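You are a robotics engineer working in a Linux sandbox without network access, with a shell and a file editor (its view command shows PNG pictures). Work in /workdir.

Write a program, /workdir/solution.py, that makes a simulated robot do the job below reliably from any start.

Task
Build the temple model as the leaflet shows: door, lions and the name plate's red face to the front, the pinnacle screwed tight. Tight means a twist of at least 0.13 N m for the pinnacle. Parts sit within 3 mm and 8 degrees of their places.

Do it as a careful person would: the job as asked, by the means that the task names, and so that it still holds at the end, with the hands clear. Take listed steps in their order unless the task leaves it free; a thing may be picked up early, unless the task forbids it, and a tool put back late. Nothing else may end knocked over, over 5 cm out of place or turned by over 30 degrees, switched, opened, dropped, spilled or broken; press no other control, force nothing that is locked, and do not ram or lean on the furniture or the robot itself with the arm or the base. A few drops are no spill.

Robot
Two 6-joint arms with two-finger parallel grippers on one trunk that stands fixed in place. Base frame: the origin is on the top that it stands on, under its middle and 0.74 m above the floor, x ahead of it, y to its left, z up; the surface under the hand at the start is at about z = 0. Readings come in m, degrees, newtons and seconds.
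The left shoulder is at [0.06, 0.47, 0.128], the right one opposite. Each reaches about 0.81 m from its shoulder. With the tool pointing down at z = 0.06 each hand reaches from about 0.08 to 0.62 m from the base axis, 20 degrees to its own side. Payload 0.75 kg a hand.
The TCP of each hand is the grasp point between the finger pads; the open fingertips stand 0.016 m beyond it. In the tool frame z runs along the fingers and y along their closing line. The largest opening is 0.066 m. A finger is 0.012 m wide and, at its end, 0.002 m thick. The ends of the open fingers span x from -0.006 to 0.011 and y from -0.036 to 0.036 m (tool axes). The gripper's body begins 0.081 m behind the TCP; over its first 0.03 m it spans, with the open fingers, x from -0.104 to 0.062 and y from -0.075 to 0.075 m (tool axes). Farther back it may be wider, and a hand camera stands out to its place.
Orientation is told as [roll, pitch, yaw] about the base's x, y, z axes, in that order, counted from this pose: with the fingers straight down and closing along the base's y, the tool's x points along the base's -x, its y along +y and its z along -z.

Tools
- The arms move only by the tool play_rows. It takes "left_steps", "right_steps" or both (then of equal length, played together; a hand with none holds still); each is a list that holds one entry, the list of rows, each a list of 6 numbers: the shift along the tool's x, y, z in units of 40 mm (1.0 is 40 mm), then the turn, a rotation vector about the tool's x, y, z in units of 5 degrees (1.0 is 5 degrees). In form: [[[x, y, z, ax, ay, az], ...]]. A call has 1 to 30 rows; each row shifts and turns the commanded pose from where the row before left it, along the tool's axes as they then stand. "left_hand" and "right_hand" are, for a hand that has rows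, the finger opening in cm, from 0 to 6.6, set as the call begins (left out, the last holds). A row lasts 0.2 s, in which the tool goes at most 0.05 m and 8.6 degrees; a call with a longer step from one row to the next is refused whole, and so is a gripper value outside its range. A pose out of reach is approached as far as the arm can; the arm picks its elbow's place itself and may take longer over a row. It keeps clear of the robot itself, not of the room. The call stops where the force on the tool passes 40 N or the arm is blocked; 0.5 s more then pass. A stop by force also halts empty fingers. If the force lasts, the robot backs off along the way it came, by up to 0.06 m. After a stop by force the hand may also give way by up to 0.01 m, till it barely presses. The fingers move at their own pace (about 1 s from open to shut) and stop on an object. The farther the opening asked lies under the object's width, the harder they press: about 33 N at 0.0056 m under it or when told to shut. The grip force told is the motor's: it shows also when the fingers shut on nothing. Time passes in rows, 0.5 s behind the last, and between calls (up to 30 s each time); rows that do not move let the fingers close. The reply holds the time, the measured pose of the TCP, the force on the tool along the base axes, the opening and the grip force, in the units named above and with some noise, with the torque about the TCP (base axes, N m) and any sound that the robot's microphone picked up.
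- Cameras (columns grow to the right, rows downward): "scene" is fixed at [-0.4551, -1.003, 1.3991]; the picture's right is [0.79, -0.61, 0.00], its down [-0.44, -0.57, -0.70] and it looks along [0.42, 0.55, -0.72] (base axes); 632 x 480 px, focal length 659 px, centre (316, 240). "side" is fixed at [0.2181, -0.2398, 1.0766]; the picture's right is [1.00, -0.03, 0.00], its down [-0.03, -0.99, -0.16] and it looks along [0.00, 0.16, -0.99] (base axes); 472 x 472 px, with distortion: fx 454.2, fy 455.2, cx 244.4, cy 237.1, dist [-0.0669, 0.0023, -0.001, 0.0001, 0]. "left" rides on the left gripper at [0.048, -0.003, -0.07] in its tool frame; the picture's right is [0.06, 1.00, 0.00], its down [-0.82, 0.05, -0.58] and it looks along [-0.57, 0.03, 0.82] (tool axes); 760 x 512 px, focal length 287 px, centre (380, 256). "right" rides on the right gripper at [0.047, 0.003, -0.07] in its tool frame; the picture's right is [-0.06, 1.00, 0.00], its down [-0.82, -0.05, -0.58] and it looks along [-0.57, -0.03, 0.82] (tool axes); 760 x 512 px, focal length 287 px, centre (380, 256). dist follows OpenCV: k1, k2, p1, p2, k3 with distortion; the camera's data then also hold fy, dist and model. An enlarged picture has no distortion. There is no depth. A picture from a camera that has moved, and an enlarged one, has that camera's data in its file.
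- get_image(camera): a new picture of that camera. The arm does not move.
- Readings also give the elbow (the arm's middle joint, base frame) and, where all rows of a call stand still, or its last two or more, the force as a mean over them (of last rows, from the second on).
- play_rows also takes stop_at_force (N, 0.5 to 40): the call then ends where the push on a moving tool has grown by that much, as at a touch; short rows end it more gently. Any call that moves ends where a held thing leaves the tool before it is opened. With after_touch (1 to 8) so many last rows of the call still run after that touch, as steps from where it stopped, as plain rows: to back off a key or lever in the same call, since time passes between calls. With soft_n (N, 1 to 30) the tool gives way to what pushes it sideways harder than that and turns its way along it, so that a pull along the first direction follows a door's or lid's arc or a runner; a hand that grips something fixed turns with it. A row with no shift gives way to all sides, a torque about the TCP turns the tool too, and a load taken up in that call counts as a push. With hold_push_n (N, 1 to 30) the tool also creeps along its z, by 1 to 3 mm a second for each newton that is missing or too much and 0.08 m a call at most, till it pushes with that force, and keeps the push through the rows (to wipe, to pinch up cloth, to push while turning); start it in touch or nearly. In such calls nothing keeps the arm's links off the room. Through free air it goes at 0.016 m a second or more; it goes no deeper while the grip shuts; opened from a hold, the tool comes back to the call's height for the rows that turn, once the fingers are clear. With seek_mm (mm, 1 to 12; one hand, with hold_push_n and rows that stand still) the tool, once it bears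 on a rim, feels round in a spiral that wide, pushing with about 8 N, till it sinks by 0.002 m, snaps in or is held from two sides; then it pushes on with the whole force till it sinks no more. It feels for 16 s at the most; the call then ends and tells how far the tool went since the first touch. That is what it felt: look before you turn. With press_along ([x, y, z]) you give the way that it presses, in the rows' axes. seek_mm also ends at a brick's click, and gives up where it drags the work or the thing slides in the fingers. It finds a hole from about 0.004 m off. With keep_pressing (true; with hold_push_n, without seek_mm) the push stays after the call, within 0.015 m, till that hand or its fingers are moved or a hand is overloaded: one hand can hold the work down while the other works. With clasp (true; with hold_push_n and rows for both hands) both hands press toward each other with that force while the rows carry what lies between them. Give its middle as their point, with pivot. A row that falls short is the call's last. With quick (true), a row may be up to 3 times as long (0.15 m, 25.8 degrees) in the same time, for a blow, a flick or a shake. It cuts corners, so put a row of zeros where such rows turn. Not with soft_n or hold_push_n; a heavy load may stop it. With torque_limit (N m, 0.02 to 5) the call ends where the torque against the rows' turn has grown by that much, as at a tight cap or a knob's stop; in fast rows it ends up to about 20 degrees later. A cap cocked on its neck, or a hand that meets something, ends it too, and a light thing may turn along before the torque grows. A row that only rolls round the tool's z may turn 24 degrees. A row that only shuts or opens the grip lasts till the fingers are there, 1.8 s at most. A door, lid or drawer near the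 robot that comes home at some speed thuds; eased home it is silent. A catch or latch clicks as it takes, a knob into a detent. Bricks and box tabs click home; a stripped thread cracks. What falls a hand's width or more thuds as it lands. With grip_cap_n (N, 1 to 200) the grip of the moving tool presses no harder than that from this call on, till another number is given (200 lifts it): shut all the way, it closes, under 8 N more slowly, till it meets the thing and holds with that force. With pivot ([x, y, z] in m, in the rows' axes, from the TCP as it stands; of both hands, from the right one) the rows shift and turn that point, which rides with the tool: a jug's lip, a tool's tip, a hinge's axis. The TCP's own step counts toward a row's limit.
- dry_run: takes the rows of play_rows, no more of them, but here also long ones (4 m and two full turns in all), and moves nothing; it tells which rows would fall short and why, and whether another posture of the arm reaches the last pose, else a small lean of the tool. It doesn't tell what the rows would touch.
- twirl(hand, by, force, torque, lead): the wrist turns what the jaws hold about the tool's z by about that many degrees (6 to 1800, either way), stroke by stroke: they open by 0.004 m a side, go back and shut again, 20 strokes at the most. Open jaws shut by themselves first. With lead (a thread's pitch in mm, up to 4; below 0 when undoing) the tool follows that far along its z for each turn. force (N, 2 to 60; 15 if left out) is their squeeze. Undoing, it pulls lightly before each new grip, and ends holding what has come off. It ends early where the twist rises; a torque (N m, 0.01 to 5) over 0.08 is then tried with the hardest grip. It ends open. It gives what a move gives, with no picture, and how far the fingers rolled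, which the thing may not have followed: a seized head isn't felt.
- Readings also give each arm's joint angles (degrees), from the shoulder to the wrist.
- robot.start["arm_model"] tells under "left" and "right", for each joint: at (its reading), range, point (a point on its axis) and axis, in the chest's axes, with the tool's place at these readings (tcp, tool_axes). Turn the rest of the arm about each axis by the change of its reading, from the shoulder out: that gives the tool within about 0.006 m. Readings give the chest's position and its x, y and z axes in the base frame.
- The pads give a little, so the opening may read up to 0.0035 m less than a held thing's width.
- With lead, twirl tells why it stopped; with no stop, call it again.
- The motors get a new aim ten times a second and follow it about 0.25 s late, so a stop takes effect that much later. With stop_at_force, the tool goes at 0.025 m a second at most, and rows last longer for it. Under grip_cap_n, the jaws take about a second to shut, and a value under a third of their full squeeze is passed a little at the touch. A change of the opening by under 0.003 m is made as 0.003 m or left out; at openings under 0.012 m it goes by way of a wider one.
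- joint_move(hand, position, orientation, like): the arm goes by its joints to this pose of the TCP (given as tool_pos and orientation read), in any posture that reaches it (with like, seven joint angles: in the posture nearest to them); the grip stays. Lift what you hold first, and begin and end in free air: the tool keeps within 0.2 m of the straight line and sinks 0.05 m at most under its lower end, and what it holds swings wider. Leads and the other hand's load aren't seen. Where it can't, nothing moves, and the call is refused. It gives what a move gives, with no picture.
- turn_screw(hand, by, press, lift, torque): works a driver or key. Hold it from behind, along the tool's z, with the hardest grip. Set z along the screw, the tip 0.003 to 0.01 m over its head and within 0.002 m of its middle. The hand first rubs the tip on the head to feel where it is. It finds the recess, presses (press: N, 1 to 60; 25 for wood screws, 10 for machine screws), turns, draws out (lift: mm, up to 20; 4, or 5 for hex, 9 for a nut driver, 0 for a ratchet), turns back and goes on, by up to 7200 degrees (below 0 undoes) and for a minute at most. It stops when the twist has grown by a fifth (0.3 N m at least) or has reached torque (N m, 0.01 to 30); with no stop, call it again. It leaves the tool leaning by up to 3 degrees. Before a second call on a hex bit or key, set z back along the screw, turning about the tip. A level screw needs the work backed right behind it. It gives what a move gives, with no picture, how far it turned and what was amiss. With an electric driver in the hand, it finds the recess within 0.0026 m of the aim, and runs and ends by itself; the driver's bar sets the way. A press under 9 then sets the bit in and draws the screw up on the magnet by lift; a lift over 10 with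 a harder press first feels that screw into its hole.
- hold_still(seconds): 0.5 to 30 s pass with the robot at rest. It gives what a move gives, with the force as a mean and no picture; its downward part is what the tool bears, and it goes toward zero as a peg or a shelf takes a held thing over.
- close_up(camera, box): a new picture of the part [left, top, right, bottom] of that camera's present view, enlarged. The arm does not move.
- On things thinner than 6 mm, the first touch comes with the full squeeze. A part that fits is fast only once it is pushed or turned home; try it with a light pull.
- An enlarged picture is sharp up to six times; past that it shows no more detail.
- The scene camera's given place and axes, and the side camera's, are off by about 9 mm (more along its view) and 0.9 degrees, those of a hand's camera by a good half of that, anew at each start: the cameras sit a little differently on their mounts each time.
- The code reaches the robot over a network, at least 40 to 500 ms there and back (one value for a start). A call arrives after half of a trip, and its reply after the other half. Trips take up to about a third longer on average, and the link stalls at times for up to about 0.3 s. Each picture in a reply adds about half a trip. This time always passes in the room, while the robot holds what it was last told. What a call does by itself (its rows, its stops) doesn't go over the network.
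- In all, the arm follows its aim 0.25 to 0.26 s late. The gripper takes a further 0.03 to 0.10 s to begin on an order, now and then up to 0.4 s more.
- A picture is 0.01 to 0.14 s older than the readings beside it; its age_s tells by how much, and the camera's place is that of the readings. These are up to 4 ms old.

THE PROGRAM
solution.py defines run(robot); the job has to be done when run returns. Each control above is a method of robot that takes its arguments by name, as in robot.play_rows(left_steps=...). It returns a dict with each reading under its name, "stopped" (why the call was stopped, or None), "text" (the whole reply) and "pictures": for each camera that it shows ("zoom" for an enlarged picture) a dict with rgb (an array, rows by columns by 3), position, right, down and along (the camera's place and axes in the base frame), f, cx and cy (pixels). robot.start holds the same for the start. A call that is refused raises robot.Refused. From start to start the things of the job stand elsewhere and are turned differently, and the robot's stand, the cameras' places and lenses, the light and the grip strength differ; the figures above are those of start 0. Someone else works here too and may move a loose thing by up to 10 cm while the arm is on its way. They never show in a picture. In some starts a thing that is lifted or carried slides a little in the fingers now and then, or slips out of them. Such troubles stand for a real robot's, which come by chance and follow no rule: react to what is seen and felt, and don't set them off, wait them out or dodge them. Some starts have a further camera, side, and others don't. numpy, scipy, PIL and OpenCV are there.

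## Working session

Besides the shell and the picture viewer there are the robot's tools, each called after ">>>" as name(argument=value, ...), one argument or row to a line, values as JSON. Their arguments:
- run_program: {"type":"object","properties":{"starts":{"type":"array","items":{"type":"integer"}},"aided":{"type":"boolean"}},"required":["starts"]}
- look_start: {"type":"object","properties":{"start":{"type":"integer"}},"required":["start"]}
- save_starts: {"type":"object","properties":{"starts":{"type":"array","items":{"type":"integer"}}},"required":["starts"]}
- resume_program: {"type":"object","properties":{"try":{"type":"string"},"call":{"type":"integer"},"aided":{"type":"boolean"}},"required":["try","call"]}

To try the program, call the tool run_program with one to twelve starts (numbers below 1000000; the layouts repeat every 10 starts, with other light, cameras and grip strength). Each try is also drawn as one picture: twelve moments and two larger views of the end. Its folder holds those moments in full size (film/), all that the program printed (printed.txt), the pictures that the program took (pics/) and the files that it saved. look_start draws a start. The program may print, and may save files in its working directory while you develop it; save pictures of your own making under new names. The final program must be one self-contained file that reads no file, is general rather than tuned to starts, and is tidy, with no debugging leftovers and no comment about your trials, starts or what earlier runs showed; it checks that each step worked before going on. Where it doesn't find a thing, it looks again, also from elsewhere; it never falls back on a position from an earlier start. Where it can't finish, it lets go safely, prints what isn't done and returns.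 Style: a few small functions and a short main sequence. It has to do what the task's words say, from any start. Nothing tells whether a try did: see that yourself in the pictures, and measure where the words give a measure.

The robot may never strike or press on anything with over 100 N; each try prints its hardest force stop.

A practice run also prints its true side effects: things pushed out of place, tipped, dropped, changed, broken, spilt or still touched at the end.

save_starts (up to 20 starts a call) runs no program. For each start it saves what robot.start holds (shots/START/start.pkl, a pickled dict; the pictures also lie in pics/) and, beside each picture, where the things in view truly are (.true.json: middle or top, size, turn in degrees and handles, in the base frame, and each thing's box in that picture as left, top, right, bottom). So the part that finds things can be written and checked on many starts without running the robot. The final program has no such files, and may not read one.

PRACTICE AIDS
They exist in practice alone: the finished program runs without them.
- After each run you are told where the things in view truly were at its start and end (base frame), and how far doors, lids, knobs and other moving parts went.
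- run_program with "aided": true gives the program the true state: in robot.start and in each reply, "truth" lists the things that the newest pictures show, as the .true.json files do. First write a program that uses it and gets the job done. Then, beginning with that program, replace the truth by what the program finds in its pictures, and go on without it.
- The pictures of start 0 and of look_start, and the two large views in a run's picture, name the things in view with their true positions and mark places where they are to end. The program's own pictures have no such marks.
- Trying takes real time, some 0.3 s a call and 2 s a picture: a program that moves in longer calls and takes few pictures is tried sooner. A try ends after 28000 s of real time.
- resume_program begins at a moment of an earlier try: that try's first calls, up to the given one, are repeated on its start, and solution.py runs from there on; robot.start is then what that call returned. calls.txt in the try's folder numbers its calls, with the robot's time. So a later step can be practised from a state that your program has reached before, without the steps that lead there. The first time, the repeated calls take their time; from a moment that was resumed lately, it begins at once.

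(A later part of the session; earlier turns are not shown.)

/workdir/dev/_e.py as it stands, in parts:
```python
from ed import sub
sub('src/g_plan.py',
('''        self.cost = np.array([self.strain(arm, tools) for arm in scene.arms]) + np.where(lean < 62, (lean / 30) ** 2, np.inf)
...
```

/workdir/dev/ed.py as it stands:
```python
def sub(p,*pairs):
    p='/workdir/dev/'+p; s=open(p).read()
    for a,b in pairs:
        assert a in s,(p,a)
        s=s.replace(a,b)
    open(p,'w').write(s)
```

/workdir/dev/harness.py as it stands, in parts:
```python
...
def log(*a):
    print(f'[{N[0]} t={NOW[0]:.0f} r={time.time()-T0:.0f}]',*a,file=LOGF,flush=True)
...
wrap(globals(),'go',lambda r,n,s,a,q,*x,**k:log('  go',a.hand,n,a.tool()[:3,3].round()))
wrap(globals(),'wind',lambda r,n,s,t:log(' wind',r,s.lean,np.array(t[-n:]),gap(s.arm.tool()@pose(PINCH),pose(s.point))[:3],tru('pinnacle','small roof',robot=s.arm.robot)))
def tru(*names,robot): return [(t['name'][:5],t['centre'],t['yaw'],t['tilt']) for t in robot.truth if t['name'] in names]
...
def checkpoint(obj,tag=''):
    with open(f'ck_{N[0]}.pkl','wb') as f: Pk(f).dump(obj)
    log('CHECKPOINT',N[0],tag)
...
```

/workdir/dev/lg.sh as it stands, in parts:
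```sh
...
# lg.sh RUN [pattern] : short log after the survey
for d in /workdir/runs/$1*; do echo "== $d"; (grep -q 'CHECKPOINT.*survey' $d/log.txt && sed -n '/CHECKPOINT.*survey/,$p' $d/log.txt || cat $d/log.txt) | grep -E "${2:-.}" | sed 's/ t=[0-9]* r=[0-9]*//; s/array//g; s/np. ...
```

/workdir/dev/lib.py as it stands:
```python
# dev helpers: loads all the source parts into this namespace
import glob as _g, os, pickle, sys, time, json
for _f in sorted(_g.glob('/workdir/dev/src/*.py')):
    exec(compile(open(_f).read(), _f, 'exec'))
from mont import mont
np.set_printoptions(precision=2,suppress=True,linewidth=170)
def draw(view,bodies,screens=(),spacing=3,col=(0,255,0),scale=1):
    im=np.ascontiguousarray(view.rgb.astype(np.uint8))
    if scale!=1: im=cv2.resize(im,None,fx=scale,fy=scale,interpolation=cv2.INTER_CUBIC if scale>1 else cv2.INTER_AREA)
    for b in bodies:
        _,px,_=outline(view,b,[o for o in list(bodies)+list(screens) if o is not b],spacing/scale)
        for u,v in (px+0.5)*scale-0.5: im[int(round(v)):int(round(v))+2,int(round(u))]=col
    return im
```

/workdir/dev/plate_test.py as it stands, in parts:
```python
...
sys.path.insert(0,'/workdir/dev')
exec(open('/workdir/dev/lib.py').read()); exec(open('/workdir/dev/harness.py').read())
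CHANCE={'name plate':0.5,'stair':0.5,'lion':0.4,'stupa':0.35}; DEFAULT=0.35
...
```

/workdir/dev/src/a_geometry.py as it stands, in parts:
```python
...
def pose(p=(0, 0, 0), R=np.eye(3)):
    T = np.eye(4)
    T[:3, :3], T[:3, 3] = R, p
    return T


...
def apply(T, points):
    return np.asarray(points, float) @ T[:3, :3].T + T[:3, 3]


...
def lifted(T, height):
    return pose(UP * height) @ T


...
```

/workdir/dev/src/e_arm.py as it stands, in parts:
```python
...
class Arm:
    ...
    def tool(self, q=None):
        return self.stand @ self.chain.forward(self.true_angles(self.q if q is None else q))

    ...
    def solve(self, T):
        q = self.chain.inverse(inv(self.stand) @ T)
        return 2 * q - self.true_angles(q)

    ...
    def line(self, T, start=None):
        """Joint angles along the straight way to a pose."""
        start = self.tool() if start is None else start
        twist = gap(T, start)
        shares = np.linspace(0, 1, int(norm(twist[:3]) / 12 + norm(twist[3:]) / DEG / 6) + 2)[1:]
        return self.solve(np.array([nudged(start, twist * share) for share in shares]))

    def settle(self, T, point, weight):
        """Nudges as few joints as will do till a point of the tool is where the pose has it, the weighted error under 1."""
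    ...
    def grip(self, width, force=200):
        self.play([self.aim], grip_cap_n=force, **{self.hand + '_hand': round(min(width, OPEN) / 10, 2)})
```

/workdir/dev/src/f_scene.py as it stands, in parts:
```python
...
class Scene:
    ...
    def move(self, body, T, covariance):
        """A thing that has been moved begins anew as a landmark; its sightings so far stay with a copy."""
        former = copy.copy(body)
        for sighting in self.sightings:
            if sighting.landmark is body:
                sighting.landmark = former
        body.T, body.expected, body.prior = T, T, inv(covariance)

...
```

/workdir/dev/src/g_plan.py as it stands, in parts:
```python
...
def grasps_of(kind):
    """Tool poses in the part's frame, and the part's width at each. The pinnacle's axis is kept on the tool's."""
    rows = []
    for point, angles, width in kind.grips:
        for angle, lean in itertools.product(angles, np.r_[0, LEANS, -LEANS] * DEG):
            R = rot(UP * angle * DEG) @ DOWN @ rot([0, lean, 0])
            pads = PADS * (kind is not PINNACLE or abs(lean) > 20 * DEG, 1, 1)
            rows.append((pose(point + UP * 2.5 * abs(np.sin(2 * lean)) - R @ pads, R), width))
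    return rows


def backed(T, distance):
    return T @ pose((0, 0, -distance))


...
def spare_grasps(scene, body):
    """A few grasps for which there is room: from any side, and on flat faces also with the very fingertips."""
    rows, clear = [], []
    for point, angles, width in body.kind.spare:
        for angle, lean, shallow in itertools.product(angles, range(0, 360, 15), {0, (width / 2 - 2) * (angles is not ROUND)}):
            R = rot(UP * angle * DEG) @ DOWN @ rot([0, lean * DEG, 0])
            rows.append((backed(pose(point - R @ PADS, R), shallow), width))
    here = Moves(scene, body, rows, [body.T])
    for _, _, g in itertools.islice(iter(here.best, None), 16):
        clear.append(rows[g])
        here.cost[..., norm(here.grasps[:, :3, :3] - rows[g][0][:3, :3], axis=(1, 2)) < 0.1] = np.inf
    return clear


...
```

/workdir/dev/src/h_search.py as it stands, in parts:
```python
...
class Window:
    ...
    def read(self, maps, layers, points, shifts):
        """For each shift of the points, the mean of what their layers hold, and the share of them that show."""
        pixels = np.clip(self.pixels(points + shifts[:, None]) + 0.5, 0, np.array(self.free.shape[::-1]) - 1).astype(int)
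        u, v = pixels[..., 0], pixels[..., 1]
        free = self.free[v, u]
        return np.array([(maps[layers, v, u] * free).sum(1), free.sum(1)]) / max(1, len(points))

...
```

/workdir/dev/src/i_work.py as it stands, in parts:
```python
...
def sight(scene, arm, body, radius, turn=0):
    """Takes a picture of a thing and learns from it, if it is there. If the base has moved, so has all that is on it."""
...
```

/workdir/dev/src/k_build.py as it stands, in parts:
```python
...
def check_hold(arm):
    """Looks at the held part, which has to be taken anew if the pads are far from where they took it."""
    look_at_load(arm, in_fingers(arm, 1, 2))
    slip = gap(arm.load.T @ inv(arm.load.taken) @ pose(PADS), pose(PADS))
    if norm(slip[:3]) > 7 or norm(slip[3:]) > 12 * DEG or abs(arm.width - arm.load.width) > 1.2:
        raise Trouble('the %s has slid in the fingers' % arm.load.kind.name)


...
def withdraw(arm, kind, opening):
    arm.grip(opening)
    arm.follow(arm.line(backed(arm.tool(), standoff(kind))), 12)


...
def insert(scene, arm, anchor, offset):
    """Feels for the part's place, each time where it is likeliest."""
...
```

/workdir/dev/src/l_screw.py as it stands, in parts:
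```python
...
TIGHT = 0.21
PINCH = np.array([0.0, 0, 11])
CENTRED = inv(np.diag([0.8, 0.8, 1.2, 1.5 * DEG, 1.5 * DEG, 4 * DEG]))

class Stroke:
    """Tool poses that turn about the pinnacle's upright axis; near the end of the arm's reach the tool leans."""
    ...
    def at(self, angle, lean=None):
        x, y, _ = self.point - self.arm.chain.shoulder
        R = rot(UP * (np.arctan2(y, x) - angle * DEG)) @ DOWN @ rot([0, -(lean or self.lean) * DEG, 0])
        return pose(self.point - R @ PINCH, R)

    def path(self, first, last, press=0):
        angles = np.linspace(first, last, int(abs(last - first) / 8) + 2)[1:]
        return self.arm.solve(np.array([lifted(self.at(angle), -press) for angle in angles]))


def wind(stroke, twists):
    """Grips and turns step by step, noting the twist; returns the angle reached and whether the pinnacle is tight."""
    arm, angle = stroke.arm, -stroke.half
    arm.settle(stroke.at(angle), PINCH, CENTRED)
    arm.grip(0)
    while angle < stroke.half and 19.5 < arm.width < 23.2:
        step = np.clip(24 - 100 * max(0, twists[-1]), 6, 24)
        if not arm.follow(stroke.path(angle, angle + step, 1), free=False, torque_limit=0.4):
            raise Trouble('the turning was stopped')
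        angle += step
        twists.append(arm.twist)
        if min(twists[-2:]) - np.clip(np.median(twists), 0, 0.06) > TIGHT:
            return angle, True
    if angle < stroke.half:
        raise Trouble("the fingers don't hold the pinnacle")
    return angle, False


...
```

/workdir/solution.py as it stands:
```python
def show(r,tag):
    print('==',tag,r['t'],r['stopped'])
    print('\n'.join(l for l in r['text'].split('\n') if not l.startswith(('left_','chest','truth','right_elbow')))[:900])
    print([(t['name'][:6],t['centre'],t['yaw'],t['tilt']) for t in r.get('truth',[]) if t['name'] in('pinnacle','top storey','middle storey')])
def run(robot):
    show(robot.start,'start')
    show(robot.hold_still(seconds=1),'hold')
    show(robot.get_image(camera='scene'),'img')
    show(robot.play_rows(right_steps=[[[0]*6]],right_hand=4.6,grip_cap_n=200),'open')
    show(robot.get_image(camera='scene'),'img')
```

```bash
cd /workdir/dev; export OMP_NUM_THREADS=1 OPENBLAS_NUM_THREADS=1
python - <<'E'
from ed import sub
sub('src/l_screw.py',('PINCH = np.array([0.0, 0, 11])\n',''),('R @ PINCH','R @ PADS'),('stroke.at(angle), PINCH','stroke.at(angle), PADS'),
('''    while angle < stroke.half and 19.5 < arm.width < 23.2:
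        step = np.clip(24 - 100 * max(0, twists[-1]), 6, 24)
        if not arm.follow(stroke.path(angle, angle + step, 1), free=False, torque_limit=0.4):
''','''    while angle < stroke.half and 19.5 < arm.width < 23.6:
        step = np.clip(20 - 100 * twists[-1], 5, 14)
        if not arm.follow(stroke.path(angle, angle + step, 1), free=False):
'''))
sub('src/g_plan.py',(''' at each. The pinnacle's axis is kept on the tool's."""''',''' at each."""'''),
('''            pads = PADS * (kind is not PINNACLE or abs(lean) > 20 * DEG, 1, 1)
''',''),('- R @ pads, R)','- R @ PADS, R)'))
sub('harness.py',('pose(PINCH)','pose(PADS)'))
E
cat > screw_test.py <<'E'
import sys
sys.path.insert(0,'/workdir/dev')
exec(open('/workdir/dev/lib.py').read()); exec(open('/workdir/dev/harness.py').read())
def state(arm):
    t={t['name']:t for t in arm.robot.truth}
    if 'pinnacle' not in t or 'top storey' not in t: return 'no truth '+str(list(t))[:80]
    p,s=t['pinnacle'],t['top storey']
    return f"rel={(s['yaw']-p['yaw'])%360:.0f} top={(s['yaw']+45)%90-45:.0f} tilt={s['tilt']} at={np.array(p['centre'])*1000}"
_follow=Arm.follow
def follow(a,*x,**k):
    r=_follow(a,*x,**k); f=sys._getframe(1)
    if f.f_code.co_name in('wind','unwind','loosen'):
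        st=f.f_locals['stroke']
        log('   STEP',f.f_code.co_name,f"a={f.f_locals['angle']:.0f} tw={a.twist:.2f} w={a.width:.1f}",state(a),'gap',gap(a.tool()@pose(PADS),pose(st.point))[:3].round(1))
    return r
Arm.follow=follow
def loosen(scene,pinnacle,turn):
    stroke=Stroke(scene,apply(pinnacle.T,UP*8)); arm=stroke.arm
    arm.grip(46); go(scene,arm,arm.solve(backed(stroke.at(0,17),60)))
    sight(scene,arm,pinnacle,5); stroke.point[:2]=pinnacle.T[:2,3]
    for T in (stroke.at(0,17),stroke.at(0)): arm.follow(arm.line(T),10)
    arm.follow(stroke.path(0,stroke.half)); angle=stroke.half
    arm.settle(stroke.at(angle),PADS,CENTRED); arm.grip(0)
    while angle>stroke.half-turn:
        arm.follow(stroke.path(angle,angle-12,1),free=False); angle-=12
    arm.grip(46)
    for T in (stroke.at(0),stroke.at(0,17)): arm.follow(arm.line(T),10)
    withdraw(arm,PINNACLE,46)
    scene.move(pinnacle,lifted(pinnacle.T,THREAD),SEATED)
_tight=screw_tight
def screw_tight(scene):
    _tight(scene); checkpoint(scene,'tight')
    pinnacle=next(b for b in scene.things if b.kind is PINNACLE)
    for turn in (70,90,60):
        log('AGAIN'); loosen(scene,pinnacle,turn)
        _sight=globals()['sight']
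        def s2(scene,arm,body,*a):
            if body is not pinnacle: return _sight(scene,arm,body,*a)
            scene.move(body,lifted(body.T,-THREAD),SEATED); r=_sight(scene,arm,body,*a); scene.move(body,lifted(body.T,THREAD),SEATED); return r
        globals()['sight']=s2
        try: _tight(scene)
        finally: globals()['sight']=_sight
run=dev_run
E
cp screw_test.py ../solution.py; python -c "
import os; os.chdir('/tmp/w'); exec(open('/workdir/solution.py').read())"
```

```text
(no output)
```

>>> run_program(
  starts=[120,121,122,123,125,127,129,135,137,139],
  aided=true,
)

```text
start 120: the program ran to its end; ended at 1210 s after 727 calls; force stops 0; side effects: none; picture: runs/033_start120/film.png
truly, at the start (base frame, m): stair middle [0.176, 0.106, 0.025], turned -74.0 degrees; guardian lion middle [0.292, 0.137, 0.025], turned -24.0 degrees; guardian lion middle [0.174, 0.184, 0.025], turned -53.0 degrees; little stupa middle [0.524, 0.204, 0.025], turned -70.0 degrees; little stupa middle [0.075, 0.014, 0.025], turned 23.0 degrees; name plate middle [0.468, 0.092, 0.02], turned -97.0 degrees; ground storey middle [0.381, 0.11, 0.041], turned -17.0 degrees; large roof middle [0.182, -0.268, 0.015], turned -105.0 degrees; middle storey middle [0.304, 0.198, 0.03], turned -52.0 degrees; middle roof middle [0.403, -0.248, 0.013], turned -85.0 degrees; top storey middle [0.109, -0.064, 0.032], turned 96.0 degrees; small roof middle [0.365, -0.427, 0.013], turned 147.0 degrees; lotus ring middle [0.442, -0.16, 0.004], turned 136.0 degrees; pinnacle middle [0.264, -0.385, 0.02], turned -120.0 degrees; slotted block middle [0.468, 0.092, 0.007], turned -97.0 degrees; leaflet middle [0.589, -0.181, 0.133], turned -86.0 degrees
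truly, at the end (base frame, m): stair middle [0.249, -0.051, 0.037], turned -90.0 degrees; guardian lion middle [0.214, -0.012, 0.037], turned -90.0 degrees; guardian lion middle [0.214, -0.09, 0.037], turned -90.0 degrees; little stupa middle [0.213, -0.134, 0.037], turned 180.0 degrees; little stupa middle [0.214, 0.032, 0.037], turned 90.0 degrees; name plate middle [0.178, -0.051, 0.024], turned -90.0 degrees; ground storey middle [0.315, -0.051, 0.095], turned -93.0 degrees; large roof middle [0.315, -0.05, 0.111], turned 177.0 degrees; middle storey middle [0.314, -0.05, 0.155], turned 177.0 degrees; middle roof middle [0.314, -0.051, 0.16], turned 176.0 degrees; top storey middle [0.314, -0.05, 0.205], turned -1.0 degrees; small roof middle [0.314, -0.051, 0.207], turned -87.0 degrees; lotus ring middle [0.315, -0.051, 0.224], turned 129.0 degrees; pinnacle middle [0.314, -0.05, 0.248], turned 53.0 degrees; hand bell middle [0.61, -0.62, 0.068], turned -125.0 degrees; timber offcut middle [0.61, 0.53, 0.018], turned -55.0 degrees
the pinnacle is not where it was

start 121: the program ran to its end; ended at 1353 s after 806 calls; force stops 0; side effects: none; picture: runs/033_start121/film.png
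truly, at the start (base frame, m): stair middle [0.326, 0.087, 0.025], turned -86.0 degrees; guardian lion middle [0.151, 0.063, 0.025], turned -149.0 degrees; guardian lion middle [0.256, 0.079, 0.025], turned -114.0 degrees; little stupa middle [0.479, 0.178, 0.025], turned -60.0 degrees; little stupa middle [0.491, 0.004, 0.025], turned -11.0 degrees; name plate middle [0.396, 0.136, 0.02], turned -107.0 degrees; ground storey middle [0.144, -0.125, 0.041], turned -5.0 degrees; large roof middle [0.254, -0.353, 0.015], turned 176.0 degrees; middle storey middle [0.403, 0.26, 0.03], turned 112.0 degrees; middle roof middle [0.391, -0.355, 0.013], turned -88.0 degrees; top storey middle [0.413, 0.048, 0.032], turned -62.0 degrees; small roof middle [0.553, -0.526, 0.013], turned 123.0 degrees; lotus ring middle [0.354, -0.47, 0.004], turned 103.0 degrees; pinnacle middle [0.303, -0.506, 0.009], turned 116.0 degrees; timber offcut middle [0.66, 0.43, 0.018], turned -55.0 degrees; temple base middle [0.328, -0.15, 0.033], turned -90.0 degrees
truly, at the end (base frame, m): stair middle [0.3, -0.149, 0.037], turned -90.0 degrees; guardian lion middle [0.265, -0.188, 0.037], turned -90.0 degrees; guardian lion middle [0.265, -0.11, 0.037], turned -90.0 degrees; little stupa middle [0.265, -0.232, 0.037], turned 0.0 degrees; little stupa middle [0.265, -0.067, 0.037], turned -90.0 degrees; name plate middle [0.228, -0.148, 0.024], turned -90.0 degrees; ground storey middle [0.366, -0.15, 0.095], turned -91.0 degrees; large roof middle [0.366, -0.149, 0.111], turned 88.0 degrees; middle storey middle [0.366, -0.15, 0.155], turned 89.0 degrees; middle roof middle [0.367, -0.15, 0.16], turned -91.0 degrees; top storey middle [0.366, -0.15, 0.205], turned -88.0 degrees; small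 roof middle [0.366, -0.15, 0.207], turned 90.0 degrees; lotus ring middle [0.365, -0.15, 0.224], turned 106.0 degrees; pinnacle middle [0.366, -0.15, 0.248], turned -32.0 degrees; timber offcut middle [0.66, 0.43, 0.018], turned -55.0 degrees
the middle storey is not where it was

start 122: the program ran to its end; ended at 1353 s after 818 calls; force stops 0; side effects: none; picture: runs/033_start122/film.png
truly, at the start (base frame, m): stair middle [0.368, 0.041, 0.025], turned -83.0 degrees; guardian lion middle [0.171, 0.042, 0.025], turned -90.0 degrees; guardian lion middle [0.256, 0.142, 0.025], turned -122.0 degrees; little stupa middle [0.453, 0.117, 0.025], turned 179.0 degrees; little stupa middle [0.614, 0.089, 0.025], turned 4.0 degrees; name plate middle [0.519, 0.08, 0.02], turned -66.0 degrees; ground storey middle [0.061, -0.1, 0.041], turned -81.0 degrees; large roof middle [0.272, -0.354, 0.015], turned -88.0 degrees; middle storey middle [0.343, 0.196, 0.03], turned -107.0 degrees; middle roof middle [0.442, -0.325, 0.013], turned -91.0 degrees; top storey middle [0.061, 0.097, 0.032], turned -26.0 degrees; small roof middle [0.441, -0.46, 0.013], turned -45.0 degrees; lotus ring middle [0.088, -0.212, 0.004], turned 40.0 degrees; pinnacle middle [0.332, -0.512, 0.008], turned 55.0 degrees; temple base middle [0.328, -0.15, 0.033], turned -90.0 degrees; slotted block middle [0.519, 0.08, 0.007], turned -66.0 degrees
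truly, at the end (base frame, m): stair middle [0.299, -0.15, 0.037], turned -90.0 degrees; guardian lion middle [0.264, -0.11, 0.037], turned -90.0 degrees; guardian lion middle [0.264, -0.189, 0.037], turned -90.0 degrees; little stupa middle [0.264, -0.068, 0.037], turned -90.0 degrees; little stupa middle [0.263, -0.233, 0.037], turned 90.0 degrees; name plate middle [0.228, -0.149, 0.024], turned -90.0 degrees; ground storey middle [0.365, -0.15, 0.095], turned -92.0 degrees; large roof middle [0.365, -0.15, 0.111], turned -93.0 degrees; middle storey middle [0.365, -0.15, 0.155], turned 180.0 degrees; middle roof middle [0.365, -0.151, 0.16], turned -91.0 degrees; top storey middle [0.365, -0.151, 0.205], turned -87.0 degrees; small roof middle [0.364, -0.151, 0.207], turned -90.0 degrees; lotus ring middle [0.366, -0.15, 0.224], turned 36.0 degrees; pinnacle middle [0.365, -0.151, 0.248], turned -90.0 degrees

start 123: the program ran to its end; ended at 1245 s after 739 calls; force stops 0; side effects: none; picture: runs/033_start123/film.png
truly, at the start (base frame, m): stair middle [0.126, -0.061, 0.025], turned -69.0 degrees; guardian lion middle [0.142, 0.003, 0.025], turned 26.0 degrees; guardian lion middle [0.221, 0.185, 0.025], turned 166.0 degrees; little stupa middle [0.534, 0.113, 0.025], turned -129.0 degrees; little stupa middle [0.504, 0.243, 0.025], turned -139.0 degrees; name plate middle [0.596, -0.007, 0.02], turned -77.0 degrees; ground storey middle [0.337, 0.035, 0.041], turned -95.0 degrees; large roof middle [0.28, -0.368, 0.015], turned -88.0 degrees; middle storey middle [0.237, 0.099, 0.03], turned -99.0 degrees; middle roof middle [0.442, -0.349, 0.013], turned -150.0 degrees; top storey middle [0.404, 0.085, 0.032], turned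 112.0 degrees; small roof middle [0.462, -0.542, 0.013], turned -161.0 degrees; lotus ring middle [0.198, -0.461, 0.004], turned 92.0 degrees; pinnacle middle [0.126, -0.342, 0.02], turned -92.0 degrees; temple base middle [0.328, -0.15, 0.033], turned -90.0 degrees; timber offcut middle [0.66, 0.43, 0.018], turned -55.0 degrees
truly, at the end (base frame, m): stair middle [0.299, -0.15, 0.037], turned -90.0 degrees; guardian lion middle [0.264, -0.111, 0.037], turned -90.0 degrees; guardian lion middle [0.264, -0.189, 0.037], turned -90.0 degrees; little stupa middle [0.264, -0.068, 0.037], turned 180.0 degrees; little stupa middle [0.263, -0.233, 0.037], turned -90.0 degrees; name plate middle [0.227, -0.151, 0.024], turned -90.0 degrees; ground storey middle [0.365, -0.15, 0.095], turned -93.0 degrees; large roof middle [0.365, -0.15, 0.111], turned -93.0 degrees; middle storey middle [0.365, -0.151, 0.155], turned 90.0 degrees; middle roof middle [0.365, -0.151, 0.16], turned 179.0 degrees; top storey middle [0.365, -0.151, 0.205], turned 91.0 degrees; small roof middle [0.365, -0.151, 0.207], turned 180.0 degrees; lotus ring middle [0.364, -0.152, 0.224], turned -100.0 degrees; pinnacle middle [0.365, -0.151, 0.248], turned -9.0 degrees; timber offcut middle [0.66, 0.43, 0.018], turned -55.0 degrees

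start 125: the program ran to its end; ended at 1536 s after 931 calls; force stops 0; side effects: none; picture: runs/033_start125/film.png
truly, at the start (base frame, m): stair middle [0.139, -0.007, 0.025], turned -93.0 degrees; guardian lion middle [0.138, 0.105, 0.025], turned -85.0 degrees; guardian lion middle [0.331, 0.23, 0.025], turned 57.0 degrees; little stupa middle [0.153, -0.093, 0.025], turned 138.0 degrees; little stupa middle [0.253, 0.152, 0.025], turned 111.0 degrees; name plate middle [0.483, 0.122, 0.02], turned -73.0 degrees; ground storey middle [0.472, 0.238, 0.041], turned 139.0 degrees; large roof middle [0.28, -0.251, 0.015], turned -92.0 degrees; middle storey middle [0.408, 0.141, 0.03], turned 29.0 degrees; middle roof middle [0.425, -0.26, 0.013], turned -75.0 degrees; top storey middle [0.255, 0.247, 0.032], turned -140.0 degrees; small roof middle [0.143, -0.242, 0.013], turned -80.0 degrees; lotus ring middle [0.446, -0.441, 0.004], turned 106.0 degrees; pinnacle middle [0.146, -0.372, 0.02], turned -93.0 degrees; temple base middle [0.328, -0.05, 0.033], turned -90.0 degrees; slotted block middle [0.483, 0.122, 0.007], turned -73.0 degrees
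truly, at the end (base frame, m): stair middle [0.299, -0.049, 0.037], turned -90.0 degrees; guardian lion middle [0.265, -0.011, 0.037], turned -90.0 degrees; guardian lion middle [0.264, -0.089, 0.037], turned -90.0 degrees; little stupa middle [0.264, -0.132, 0.037], turned 180.0 degrees; little stupa middle [0.265, 0.033, 0.037], turned -180.0 degrees; name plate middle [0.229, -0.051, 0.024], turned -90.0 degrees; ground storey middle [0.365, -0.05, 0.095], turned -93.0 degrees; large roof middle [0.365, -0.05, 0.111], turned 87.0 degrees; middle storey middle [0.365, -0.05, 0.155], turned 89.0 degrees; middle roof middle [0.365, -0.05, 0.16], turned 177.0 degrees; top storey middle [0.365, -0.05, 0.205], turned 0.0 degrees; small roof middle [0.365, -0.05, 0.207], turned -179.0 degrees; lotus ring middle [0.365, -0.05, 0.224], turned 5.0 degrees; pinnacle middle [0.365, -0.05, 0.248], turned -13.0 degrees; timber offcut middle [0.66, 0.53, 0.018], turned -55.0 degrees; hand bell middle [0.66, -0.62, 0.068], turned -125.0 degrees

start 127: the program ran to its end; ended at 2444 s after 1132 calls; force stops 0; side effects: none; picture: runs/033_start127/film.png
truly, at the start (base frame, m): stair middle [0.257, 0.095, 0.025], turned -92.0 degrees; guardian lion middle [0.135, 0.075, 0.025], turned -103.0 degrees; guardian lion middle [0.347, 0.123, 0.025], turned -27.0 degrees; little stupa middle [0.416, 0.134, 0.025], turned 113.0 degrees; little stupa middle [0.298, 0.165, 0.025], turned 174.0 degrees; name plate middle [0.524, 0.177, 0.02], turned -94.0 degrees; ground storey middle [0.65, 0.172, 0.041], turned -15.0 degrees; large roof middle [0.05, -0.191, 0.015], turned 20.0 degrees; middle storey middle [0.06, 0.143, 0.03], turned -18.0 degrees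; middle roof middle [0.271, -0.263, 0.013], turned 54.0 degrees; top storey middle [0.424, 0.257, 0.032], turned -108.0 degrees; small roof middle [0.404, -0.433, 0.013], turned 29.0 degrees; lotus ring middle [0.221, -0.431, 0.004], turned 125.0 degrees; pinnacle middle [0.274, -0.417, 0.02], turned -102.0 degrees; temple base middle [0.328, -0.05, 0.033], turned -90.0 degrees; slotted block middle [0.524, 0.177, 0.007], turned -94.0 degrees
truly, at the end (base frame, m): stair middle [0.298, -0.05, 0.037], turned -90.0 degrees; guardian lion middle [0.264, -0.012, 0.037], turned -90.0 degrees; guardian lion middle [0.264, -0.09, 0.037], turned -90.0 degrees; little stupa middle [0.264, -0.134, 0.037], turned 0.0 degrees; little stupa middle [0.264, 0.033, 0.037], turned -180.0 degrees; name plate middle [0.228, -0.05, 0.024], turned -90.0 degrees; ground storey middle [0.365, -0.05, 0.095], turned -90.0 degrees; large roof middle [0.365, -0.05, 0.111], turned -90.0 degrees; middle storey middle [0.365, -0.05, 0.155], turned -86.0 degrees; middle roof middle [0.365, -0.051, 0.16], turned -178.0 degrees; top storey middle [0.365, -0.051, 0.205], turned -84.0 degrees; small roof middle [0.365, -0.051, 0.207], turned -180.0 degrees; lotus ring middle [0.365, -0.05, 0.224], turned -38.0 degrees; pinnacle middle [0.365, -0.051, 0.248], turned 144.0 degrees; hand bell middle [0.66, -0.62, 0.068], turned -125.0 degrees; timber offcut middle [0.66, 0.53, 0.018], turned -55.0 degrees
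the stair is not where it was
the name plate slipped out of the fingers
the pinnacle is not where it was
the pinnacle slipped out of the fingers
the pinnacle won't go into its place

start 129: the program ran to its end; ended at 1150 s after 715 calls; force stops 0; side effects: none; picture: runs/033_start129/film.png
truly, at the start (base frame, m): stair middle [0.279, 0.114, 0.025], turned -77.0 degrees; guardian lion middle [0.278, 0.171, 0.025], turned -51.0 degrees; guardian lion middle [0.164, 0.234, 0.025], turned -110.0 degrees; little stupa middle [0.396, 0.166, 0.025], turned -45.0 degrees; little stupa middle [0.49, 0.079, 0.025], turned -26.0 degrees; name plate middle [0.505, 0.168, 0.02], turned -100.0 degrees; ground storey middle [0.404, 0.236, 0.041], turned 159.0 degrees; large roof middle [0.272, -0.257, 0.015], turned -96.0 degrees; middle storey middle [0.126, 0.039, 0.03], turned 100.0 degrees; middle roof middle [0.432, -0.282, 0.013], turned -126.0 degrees; top storey middle [0.144, 0.157, 0.032], turned -144.0 degrees; small roof middle [0.342, -0.422, 0.013], turned -31.0 degrees; lotus ring middle [0.125, -0.336, 0.004], turned -61.0 degrees; pinnacle middle [0.232, -0.382, 0.008], turned -152.0 degrees; temple base middle [0.328, -0.05, 0.033], turned -90.0 degrees; slotted block middle [0.505, 0.168, 0.007], turned -100.0 degrees
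truly, at the end (base frame, m): stair middle [0.299, -0.052, 0.037], turned -90.0 degrees; guardian lion middle [0.265, -0.013, 0.037], turned -90.0 degrees; guardian lion middle [0.264, -0.091, 0.037], turned -90.0 degrees; little stupa middle [0.264, 0.031, 0.037], turned 180.0 degrees; little stupa middle [0.264, -0.135, 0.037], turned 0.0 degrees; name plate middle [0.228, -0.05, 0.024], turned -90.0 degrees; ground storey middle [0.365, -0.051, 0.095], turned -93.0 degrees; large roof middle [0.365, -0.051, 0.111], turned 87.0 degrees; middle storey middle [0.365, -0.051, 0.155], turned -90.0 degrees; middle roof middle [0.365, -0.051, 0.16], turned 179.0 degrees; top storey middle [0.366, -0.05, 0.205], turned -179.0 degrees; small roof middle [0.365, -0.051, 0.207], turned 0.0 degrees; lotus ring middle [0.365, -0.05, 0.224], turned 132.0 degrees; pinnacle middle [0.366, -0.05, 0.248], turned -115.0 degrees; timber offcut middle [0.66, 0.53, 0.018], turned -55.0 degrees; hand bell middle [0.66, -0.62, 0.068], turned -125.0 degrees

start 135: the program ran to its end; ended at 1250 s after 740 calls; force stops 0; side effects: none; picture: runs/033_start135/film.png
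truly, at the start (base frame, m): stair middle [0.139, -0.007, 0.025], turned -93.0 degrees; guardian lion middle [0.138, 0.105, 0.025], turned -85.0 degrees; guardian lion middle [0.331, 0.23, 0.025], turned 57.0 degrees; little stupa middle [0.153, -0.093, 0.025], turned 138.0 degrees; little stupa middle [0.253, 0.152, 0.025], turned 111.0 degrees; name plate middle [0.483, 0.122, 0.02], turned -72.0 degrees; ground storey middle [0.472, 0.238, 0.041], turned 139.0 degrees; large roof middle [0.28, -0.251, 0.015], turned -92.0 degrees; middle storey middle [0.408, 0.142, 0.03], turned 29.0 degrees; middle roof middle [0.425, -0.26, 0.013], turned -75.0 degrees; top storey middle [0.255, 0.247, 0.032], turned -140.0 degrees; small roof middle [0.143, -0.242, 0.013], turned -80.0 degrees; lotus ring middle [0.446, -0.441, 0.004], turned 106.0 degrees; pinnacle middle [0.146, -0.372, 0.02], turned -93.0 degrees; temple base middle [0.329, -0.05, 0.033], turned -90.0 degrees; slotted block middle [0.483, 0.122, 0.007], turned -72.0 degrees
truly, at the end (base frame, m): stair middle [0.299, -0.049, 0.037], turned -90.0 degrees; guardian lion middle [0.264, -0.011, 0.037], turned -90.0 degrees; guardian lion middle [0.264, -0.09, 0.037], turned -90.0 degrees; little stupa middle [0.264, -0.132, 0.037], turned -180.0 degrees; little stupa middle [0.263, 0.033, 0.037], turned -180.0 degrees; name plate middle [0.228, -0.051, 0.024], turned -90.0 degrees; ground storey middle [0.365, -0.05, 0.095], turned -93.0 degrees; large roof middle [0.364, -0.05, 0.111], turned 87.0 degrees; middle storey middle [0.365, -0.05, 0.155], turned -90.0 degrees; middle roof middle [0.365, -0.05, 0.16], turned 177.0 degrees; top storey middle [0.364, -0.05, 0.205], turned 92.0 degrees;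 small roof middle [0.364, -0.051, 0.207], turned 0.0 degrees; lotus ring middle [0.365, -0.05, 0.224], turned -59.0 degrees; pinnacle middle [0.364, -0.05, 0.248], turned 9.0 degrees; timber offcut middle [0.66, 0.53, 0.018], turned -55.0 degrees; hand bell middle [0.66, -0.62, 0.068], turned -125.0 degrees

start 137: the program ran to its end; ended at 1604 s after 878 calls; force stops 0; side effects: none; picture: runs/033_start137/film.png
truly, at the start (base frame, m): stair middle [0.257, 0.095, 0.025], turned -92.0 degrees; guardian lion middle [0.135, 0.075, 0.025], turned -103.0 degrees; guardian lion middle [0.347, 0.123, 0.025], turned -27.0 degrees; little stupa middle [0.416, 0.134, 0.025], turned 113.0 degrees; little stupa middle [0.298, 0.165, 0.025], turned 174.0 degrees; name plate middle [0.524, 0.177, 0.02], turned -94.0 degrees; ground storey middle [0.65, 0.172, 0.041], turned -15.0 degrees; large roof middle [0.05, -0.191, 0.015], turned 20.0 degrees; middle storey middle [0.06, 0.143, 0.03], turned -18.0 degrees; middle roof middle [0.271, -0.263, 0.013], turned 54.0 degrees; top storey middle [0.424, 0.257, 0.032], turned -108.0 degrees; small roof middle [0.404, -0.433, 0.013], turned 29.0 degrees; lotus ring middle [0.221, -0.431, 0.004], turned 125.0 degrees; pinnacle middle [0.274, -0.417, 0.02], turned -102.0 degrees; temple base middle [0.328, -0.05, 0.033], turned -90.0 degrees; slotted block middle [0.524, 0.177, 0.007], turned -94.0 degrees
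truly, at the end (base frame, m): stair middle [0.299, -0.051, 0.037], turned -90.0 degrees; guardian lion middle [0.264, -0.011, 0.037], turned -90.0 degrees; guardian lion middle [0.264, -0.09, 0.037], turned -90.0 degrees; little stupa middle [0.264, -0.134, 0.037], turned -1.0 degrees; little stupa middle [0.264, 0.033, 0.037], turned 180.0 degrees; name plate middle [0.229, -0.051, 0.024], turned -90.0 degrees; ground storey middle [0.365, -0.05, 0.095], turned -93.0 degrees; large roof middle [0.365, -0.05, 0.111], turned -93.0 degrees; middle storey middle [0.365, -0.05, 0.155], turned 0.0 degrees; middle roof middle [0.365, -0.05, 0.16], turned -3.0 degrees; top storey middle [0.365, -0.051, 0.205], turned -88.0 degrees; small roof middle [0.365, -0.051, 0.207], turned -90.0 degrees; lotus ring middle [0.365, -0.051, 0.224], turned -25.0 degrees; pinnacle middle [0.365, -0.051, 0.248], turned 45.0 degrees; timber offcut middle [0.66, 0.53, 0.018], turned -55.0 degrees; hand bell middle [0.66, -0.62, 0.068], turned -125.0 degrees
the pinnacle is not where it was

start 139: the program ran to its end; ended at 1113 s after 585 calls; force stops 0; side effects: none; picture: runs/033_start139/film.png
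truly, at the start (base frame, m): stair middle [0.279, 0.114, 0.025], turned -77.0 degrees; guardian lion middle [0.278, 0.171, 0.025], turned -51.0 degrees; guardian lion middle [0.164, 0.234, 0.025], turned -110.0 degrees; little stupa middle [0.396, 0.166, 0.025], turned -45.0 degrees; little stupa middle [0.49, 0.079, 0.025], turned -26.0 degrees; name plate middle [0.505, 0.168, 0.02], turned -100.0 degrees; ground storey middle [0.404, 0.236, 0.041], turned 159.0 degrees; large roof middle [0.272, -0.257, 0.015], turned -96.0 degrees; middle storey middle [0.126, 0.039, 0.03], turned 100.0 degrees; middle roof middle [0.432, -0.282, 0.013], turned -126.0 degrees; top storey middle [0.144, 0.157, 0.032], turned -144.0 degrees; small roof middle [0.342, -0.422, 0.013], turned -31.0 degrees; lotus ring middle [0.125, -0.336, 0.004], turned -61.0 degrees; pinnacle middle [0.232, -0.382, 0.008], turned -152.0 degrees; temple base middle [0.328, -0.05, 0.033], turned -90.0 degrees; slotted block middle [0.505, 0.168, 0.007], turned -100.0 degrees
truly, at the end (base frame, m): stair middle [0.299, -0.049, 0.037], turned -90.0 degrees; guardian lion middle [0.264, -0.011, 0.037], turned -90.0 degrees; guardian lion middle [0.264, -0.089, 0.037], turned -90.0 degrees; little stupa middle [0.264, 0.034, 0.037], turned -180.0 degrees; little stupa middle [0.264, -0.133, 0.037], turned 0.0 degrees; name plate middle [0.228, -0.049, 0.024], turned -90.0 degrees; ground storey middle [0.365, -0.05, 0.095], turned -90.0 degrees; large roof middle [0.365, -0.05, 0.111], turned -180.0 degrees; middle storey middle [0.364, -0.05, 0.155], turned -90.0 degrees; middle roof middle [0.364, -0.051, 0.16], turned 90.0 degrees; top storey middle [0.364, -0.05, 0.205], turned 90.0 degrees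; small roof middle [0.364, -0.051, 0.207], turned 90.0 degrees; lotus ring middle [0.363, -0.051, 0.224], turned 90.0 degrees; pinnacle middle [0.232, -0.382, 0.008], turned -152.0 degrees; timber offcut middle [0.66, 0.53, 0.018], turned -55.0 degrees; hand bell middle [0.66, -0.62, 0.068], turned -125.0 degrees
the stair is not where it was
the large roof slipped out of the fingers
the lotus ring is not where it was
the lotus ring can't be taken where it is
the lotus ring can't be taken where it is
the lotus ring can't be taken where it is
the lotus ring can't be taken where it is
the lotus ring can't be taken where it is
the lotus ring can't be taken where it is
the lotus ring can't be taken where it is
```

```bash
cd /workdir/dev; for s in 120 121 122 123 125 127 129 135 137; do echo == $s $(grep -c AGAIN ../runs/033_start$s/log.txt) $(grep -c "DONE" ../runs/033_start$s/log.txt) $(grep -c Traceback ../runs/033_start$s/log.txt) $(grep -c "STEP wind" ../runs/033_start$s/log.txt); done; for s in 122 125; do echo == $s; grep -E "STEP|AGAIN|CHECKPOINT.*tight|PRINT" ../runs/033_start$s/log.txt | awk '/tight/{n=NR} {a[NR]=$0} END{for(i=n-16;i<=n+30;i++)print a[i]}' | sed 's/t=[0-9]* r=[0-9]*//' | cut -c1-140; done
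```

```text
== 120 2 0 1 110
== 121 2 0 1 110
== 122 2 0 1 116
== 123 2 0 1 111
== 125 2 0 1 119
== 127 2 0 1 113
== 129 2 0 1 116
== 135 2 0 1 116
== 137 2 0 1 120
== 122
[784 ]    STEP wind a=-30 tw=0.07 w=22.5 rel=285 top=-10 tilt=1 at=[ 364. -150.  248.] gap [0.  0.5 0.3]
[785 ]    STEP wind a=-16 tw=0.03 w=22.5 rel=297 top=-10 tilt=1 at=[ 364. -150.  248.] gap [-0.   0.4  0.2]
[786 ]    STEP wind a=-3 tw=0.05 w=22.5 rel=310 top=-10 tilt=1 at=[ 364. -151.  248.] gap [-0.3  0.6  0.2]
[787 ]    STEP wind a=11 tw=0.07 w=22.5 rel=323 top=-11 tilt=1 at=[ 363. -151.  248.] gap [-0.6  0.3  0.4]
[788 ]    STEP wind a=25 tw=0.17 w=22.5 rel=334 top=-12 tilt=1 at=[ 363. -151.  248.] gap [-0.9  0.5  0.4]
[789 ]    STEP wind a=38 tw=0.08 w=22.5 rel=338 top=-12 tilt=1 at=[ 363. -150.  248.] gap [-0.5  0.7  0.3]
[790 ]    STEP wind a=43 tw=0.15 w=22.0 rel=343 top=-13 tilt=0 at=[ 365. -151.  248.] gap [-0.6  0.5  0.1]
[791 ]    STEP wind a=54 tw=0.04 w=21.5 rel=343 top=-12 tilt=0 at=[ 364. -151.  248.] gap [-1.2  0.6  0.2]
[792 ]    STEP wind a=60 tw=0.28 w=21.3 rel=350 top=-15 tilt=0 at=[ 365. -151.  248.] gap [-1.2  1.3  0.1]
[797 ]    STEP wind a=-72 tw=0.07 w=21.5 rel=350 top=-12 tilt=1 at=[ 364. -151.  248.] gap [-0.1  0.1  0.3]
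[798 ]    STEP wind a=-67 tw=0.24 w=21.3 rel=357 top=-14 tilt=1 at=[ 364. -150.  248.] gap [-0.3  0.8  0.2]
[799 ]    STEP wind a=-54 tw=0.30 w=21.3 rel=359 top=-15 tilt=0 at=[ 364. -151.  248.] gap [-0.2  0.8  0. ]
[800 ]    STEP wind a=-49 tw=0.29 w=21.3 rel=2 top=-16 tilt=0 at=[ 364. -150.  248.] gap [-0.2  0.9  0.1]
[802 ]    STEP unwind a=-44 tw=-0.10 w=21.3 rel=3 top=4 tilt=0 at=[ 364. -151.  248.] gap [-0.2  0.8  0.3]
[804 ]    STEP unwind a=-65 tw=-0.09 w=21.3 rel=3 top=5 tilt=0 at=[ 364. -151.  248.] gap [-0.   0.8  0.1]
[806 ]    STEP unwind a=-66 tw=0.04 w=21.3 rel=3 top=3 tilt=0 at=[ 364. -151.  248.] gap [0.3 0.3 0. ]
[812 ] CHECKPOINT 812 tight
[812 ] AGAIN
    log('AGAIN'); loosen(scene,pinnacle,turn)
    log('   STEP',f.f_code.co_name,f"a={f.f_locals['angle']:.0f} tw={a.twist:.2f} w={a.width:.1f}",state(a),'gap',gap(a.tool()@pose(PADS),po



























== 125
[888 ]    STEP wind a=6 tw=0.02 w=22.3 rel=280 top=-10 tilt=0 at=[365. -49. 248.] gap [-1.6  1.4  0.6]
[889 ]    STEP wind a=19 tw=0.10 w=22.3 rel=293 top=-11 tilt=0 at=[365. -49. 248.] gap [-1.6  1.5  0.5]
[890 ]    STEP wind a=33 tw=0.09 w=22.3 rel=303 top=-11 tilt=0 at=[365. -50. 248.] gap [-1.5  1.5  0.5]
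[891 ]    STEP wind a=43 tw=0.17 w=22.3 rel=312 top=-13 tilt=0 at=[365. -49. 248.] gap [-1.6  1.6  0.3]
[905 ]    STEP wind a=-48 tw=0.06 w=21.3 rel=317 top=-13 tilt=0 at=[366. -49. 248.] gap [-0.9  3.4 -2.1]
[906 ]    STEP wind a=-43 tw=0.13 w=21.3 rel=331 top=-12 tilt=1 at=[366. -48. 248.] gap [-0.5  4.  -2.2]
[907 ]    STEP wind a=-29 tw=0.06 w=21.3 rel=339 top=-12 tilt=1 at=[365. -48. 248.] gap [-0.9  3.9 -2.1]
[908 ]    STEP wind a=-22 tw=0.13 w=21.3 rel=352 top=-13 tilt=1 at=[365. -48. 248.] gap [-1.   3.7 -2. ]
[909 ]    STEP wind a=-8 tw=0.15 w=21.3 rel=359 top=-13 tilt=1 at=[365. -48. 248.] gap [-0.8  3.5 -2. ]
[910 ]    STEP wind a=-1 tw=0.12 w=21.3 rel=4 top=-13 tilt=1 at=[364. -49. 248.] gap [-1.2  3.3 -1.8]
[911 ]    STEP wind a=4 tw=0.14 w=21.3 rel=12 top=-13 tilt=1 at=[364. -49. 248.] gap [-1.7  2.7 -1.8]
[912 ]    STEP wind a=12 tw=0.30 w=21.3 rel=13 top=-16 tilt=1 at=[363. -51. 249.] gap [-1.9  1.2 -1.1]
[913 ]    STEP wind a=18 tw=0.48 w=21.6 rel=13 top=-18 tilt=2 at=[361. -50. 249.] gap [-3.   1.6 -1.3]
[915 ]    STEP unwind a=23 tw=-0.03 w=21.3 rel=13 top=-2 tilt=0 at=[366. -50. 248.] gap [ 0.5  2.7 -2. ]
[917 ]    STEP unwind a=3 tw=-0.05 w=21.3 rel=13 top=2 tilt=0 at=[366. -50. 248.] gap [ 0.7  2.6 -1.9]
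[919 ]    STEP unwind a=-1 tw=0.01 w=21.3 rel=13 top=0 tilt=0 at=[365. -49. 248.] gap [-0.7  2.8 -1.8]
[925 ] CHECKPOINT 925 tight
[925 ] AGAIN
    log('AGAIN'); loosen(scene,pinnacle,turn)
    log('   STEP',f.f_code.co_name,f"a={f.f_locals['angle']:.0f} tw={a.twist:.2f} w={a.width:.1f}",state(a),'gap',gap(a.tool()@pose(PADS),po
```

```bash
cd /workdir/dev; awk '/CHECKPOINT.*small roof/{f=1} f' ../runs/033_start139/log.txt | grep -v " go \|hunt\|settle" | cut -c1-200 | head -70
```

```text
[491 t=858 r=823] CHECKPOINT 491 step 11 small roof
[491 t=858 r=823] PLAN lotus ring [ 125. -336.    0.] right lean 17 (17, array([362., -46., 218.])) rock 0 [0. 0. 8.] True
[494 t=869 r=831]   fit 138 measure small_roof right m=0.68 [ 0.29 -0.2  -0.73 -0.15 -0.18  0.08]
[494 t=869 r=831]   measure small_roof [ 0.29 -0.2  -0.73 -0.15 -0.18  0.08]
[496 t=876 r=836]   fit 139 measure lotus_ring right m=0.64 [-0.29  0.56  0.51 -0.09  0.1   0.  ]
[496 t=876 r=836]   fit 140 measure lotus_ring right m=0.64 s=1.08 [-0.29  0.56  0.51 -0.09  0.1   0.  ]
[496 t=876 r=836]   measure lotus_ring [-0.29  0.56  0.51 -0.09  0.1   0.  ]
[500 t=883 r=841]   grip 0 -> 23.7 31.4
[501 t=883 r=842]   fit 141 look_at_load lotus_ring right m=0.63 s=1.01 [-0.05  0.52 -0.01  0.11 -0.06  0.1 ]
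[501 t=883 r=842]   fit 142 look_at_load lotus_ring right m=0.65 [-0.1   0.37 -0.5   0.25 -0.12  0.01]
[501 t=883 r=842]   LOAD lotus ring [-0.05  0.52 -0.01  0.11 -0.06  0.1 ]
[504 t=892 r=853]   fit 143 look_at_load lotus_ring right m=0.72 s=0.76 [ 0.09  0.06  0.37 -0.22  0.46  0.01]
[504 t=892 r=853]   fit 144 look_at_load lotus_ring right m=0.72 [-0.11  0.01  0.7  -0.17  0.47  0.  ]
[504 t=892 r=853]   LOAD lotus ring [ 0.09  0.06  0.37 -0.22  0.46  0.01]
[505 t=892 r=854]   fit 145 measure small_roof right m=0.66 [ 0.13 -0.06 -0.17 -0.05  0.01  0.03]
[505 t=892 r=854]   fit 146 measure small_roof right m=0.66 s=0.56 [ 0.13 -0.06 -0.17 -0.05  0.01  0.03]
[505 t=892 r=854]   measure small_roof [ 0.13 -0.06 -0.17 -0.05  0.01  0.03]
[512 t=903 r=864]  enter [-0.6   1.37 -4.94] F [1.7, 2.7, -1.9]
[513 t=905 r=869]  down [-0.95  0.02 -0.13  0.73 -0.25 -0.15] [9.0, 14.2, 8.6]
[515 t=907 r=873]   grip 34.7 -> 34.8 0.2
[517 t=909 r=875]   fit 147 measure lotus_ring right m=0.61 [-0.57  0.49  0.52  0.03  0.31  0.11]
[517 t=909 r=876]   fit 148 measure lotus_ring right m=0.64 s=0.76 [-0.84  0.36  1.11 -1.42  3.04  2.02]
[517 t=909 r=876]   measure lotus_ring [-0.84  0.36  1.11 -1.42  3.04  2.02]
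[517 t=909 r=876]   is_at False [-0.63  0.46  1.1 ] [-1.91 -2.76] 
[518 t=909 r=877]   fit 149 measure base right m=0.76 [ 0.17  0.05 -0.27  0.01  0.38 -0.07]
[518 t=909 r=877]   measure base [ 0.17  0.05 -0.27  0.01  0.38 -0.07]
[522 t=922 r=889]  INSPECT 150 lotus ring False m=0.00 [360.6 -47.7 222.9] -4 168 truth [('lotus', [0.363, -0.051, 0.224], 90.0, 0)]
[522 t=922 r=890] PRINT the lotus ring is not where it was
[524 t=929 r=896]   fit 151 measure base right m=0.57 [-0.16  0.01 -0.39 -0.2   0.11  0.03]
[524 t=929 r=896]   fit 152 measure base right m=0.61 s=0.84 [-0.13 -0.29 -0.46 -0.04  0.2  -0.08]
[524 t=929 r=896]   measure base [-0.13 -0.29 -0.46 -0.04  0.2  -0.08]
[553 t=998 r=965]  INSPECT 153 lotus ring True m=0.59 [364.2 -23.1 174.1] 114 43 truth [('lotus', [0.363, -0.051, 0.224], 90.0, 0)]
[553 t=998 r=965] LOOKED_FOR lotus ring [362. -47. 223.] found [364. -20. 171.] 114 43 truth [('lotus', [0.363, -0.051, 0.224], 90.0, 0)]
[555 t=1005 r=970]   fit 154 measure small_roof left m=0.77 [-0.29  0.42 -0.    0.03 -0.2   0.11]
[555 t=1005 r=970]   measure small_roof [-0.29  0.42 -0.    0.03 -0.2   0.11]
[555 t=1005 r=970]   is_at True [-0.33  0.41 -0.  ] [0.2  0.03] 
[555 t=1005 r=970] SEAT small roof True [('small', [0.364, -0.051, 0.207], 90.0, 0)]
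[557 t=1008 r=972]   fit 155 measure stupa left m=0.82 [-0.14 -1.21  1.56  0.16 -0.31  0.23]
[557 t=1008 r=972]   measure stupa [-0.14 -1.21  1.56  0.16 -0.31  0.23]
[557 t=1008 r=972]   is_at True [-0.28 -1.28  1.56] [ 0.16 -0.31] 
[557 t=1008 r=972] SEAT stupa True [('littl', [0.264, 0.034, 0.037], -180.0, 0), ('littl', [0.264, -0.133, 0.037], 0.0, 0)]
[559 t=1011 r=974]   fit 156 measure stupa left m=0.84 [-0.15 -1.16  1.29 -0.12 -0.32 -0.21]
[559 t=1011 r=974]   measure stupa [-0.15 -1.16  1.29 -0.12 -0.32 -0.21]
[559 t=1011 r=974]   is_at True [-0.29 -1.1   1.28] [0.13 0.32] 
[559 t=1011 r=974] SEAT stupa True [('littl', [0.264, 0.034, 0.037], -180.0, 0), ('littl', [0.264, -0.133, 0.037], 0.0, 0)]
[561 t=1013 r=977]   fit 157 measure lion left m=0.68 [ 0.58 -0.78  0.12  0.06 -0.37 -0.1 ]
[561 t=1013 r=977]   measure lion [ 0.58 -0.78  0.12  0.06 -0.37 -0.1 ]
[561 t=1013 r=977]   is_at True [ 0.42 -0.8   0.12] [-0.37 -0.05] 
[561 t=1013 r=977] SEAT lion True [('guard', [0.264, -0.011, 0.037], -90.0, 0), ('guard', [0.264, -0.089, 0.037], -90.0, 0)]
[563 t=1016 r=980]   fit 158 measure lion left m=0.59 [ 0.99 -0.66 -0.2   0.44 -0.07 -0.13]
[563 t=1016 r=980]   fit 159 measure lion left m=0.67 s=0.84 [ 0.47  0.11  0.54  0.19 -1.6  -0.36]
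[563 t=1016 r=980]   measure lion [ 1.67 -1.09  0.54  0.19 -1.6  -0.36]
[563 t=1016 r=980]   is_at True [ 0.96 -1.17  0.53] [-1.6  -0.18] 
[563 t=1016 r=980] SEAT lion True [('guard', [0.264, -0.011, 0.037], -90.0, 0), ('guard', [0.264, -0.089, 0.037], -90.0, 0)]
[566 t=1018 r=983]   fit 160 measure base left m=0.84 [ 0.03 -0.3  -0.22  0.01  0.06  0.02]
[566 t=1018 r=983]   measure base [ 0.03 -0.3  -0.22  0.01  0.06  0.02]
[570 t=1026 r=994]  INSPECT 161 name plate True m=0.60 [230.6 -48.2  22. ] 0 20 truth [('name ', [0.228, -0.049, 0.024], -90.0, 0)]
[570 t=1026 r=994]   is_at True [ 6.24 -2.1  -1.96] [-19.8    0.18] [ 1.04 -2.1  27.13]
[570 t=1026 r=994] SEAT name plate True [('name ', [0.228, -0.049, 0.024], -90.0, 0)]
[570 t=1026 r=994] REVIEWED 17
[570 t=1026 r=994] CHECKPOINT 570 recovered
[570 t=1026 r=1004] PRINT the lotus ring can't be taken where it is
[572 t=1041 r=1011]   fit 162 measure base left m=0.73 [-0.07 -0.22  0.11 -0.03  0.1  -0.09]
[572 t=1041 r=1011]   measure base [-0.07 -0.22  0.11 -0.03  0.1  -0.09]
[572 t=1041 r=1011] CHECKPOINT 572 recovered
[572 t=1041 r=1021] PRINT the lotus ring can't be taken where it is
[574 t=1052 r=1027]   fit 163 measure base left m=0.74 [-0.18 -0.01 -0.26 -0.01  0.12 -0.06]
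[574 t=1052 r=1027]   measure base [-0.18 -0.01 -0.26 -0.01  0.12 -0.06]
[574 t=1052 r=1027] CHECKPOINT 574 recovered
[574 t=1052 r=1036] PRINT the lotus ring can't be taken where it is
```

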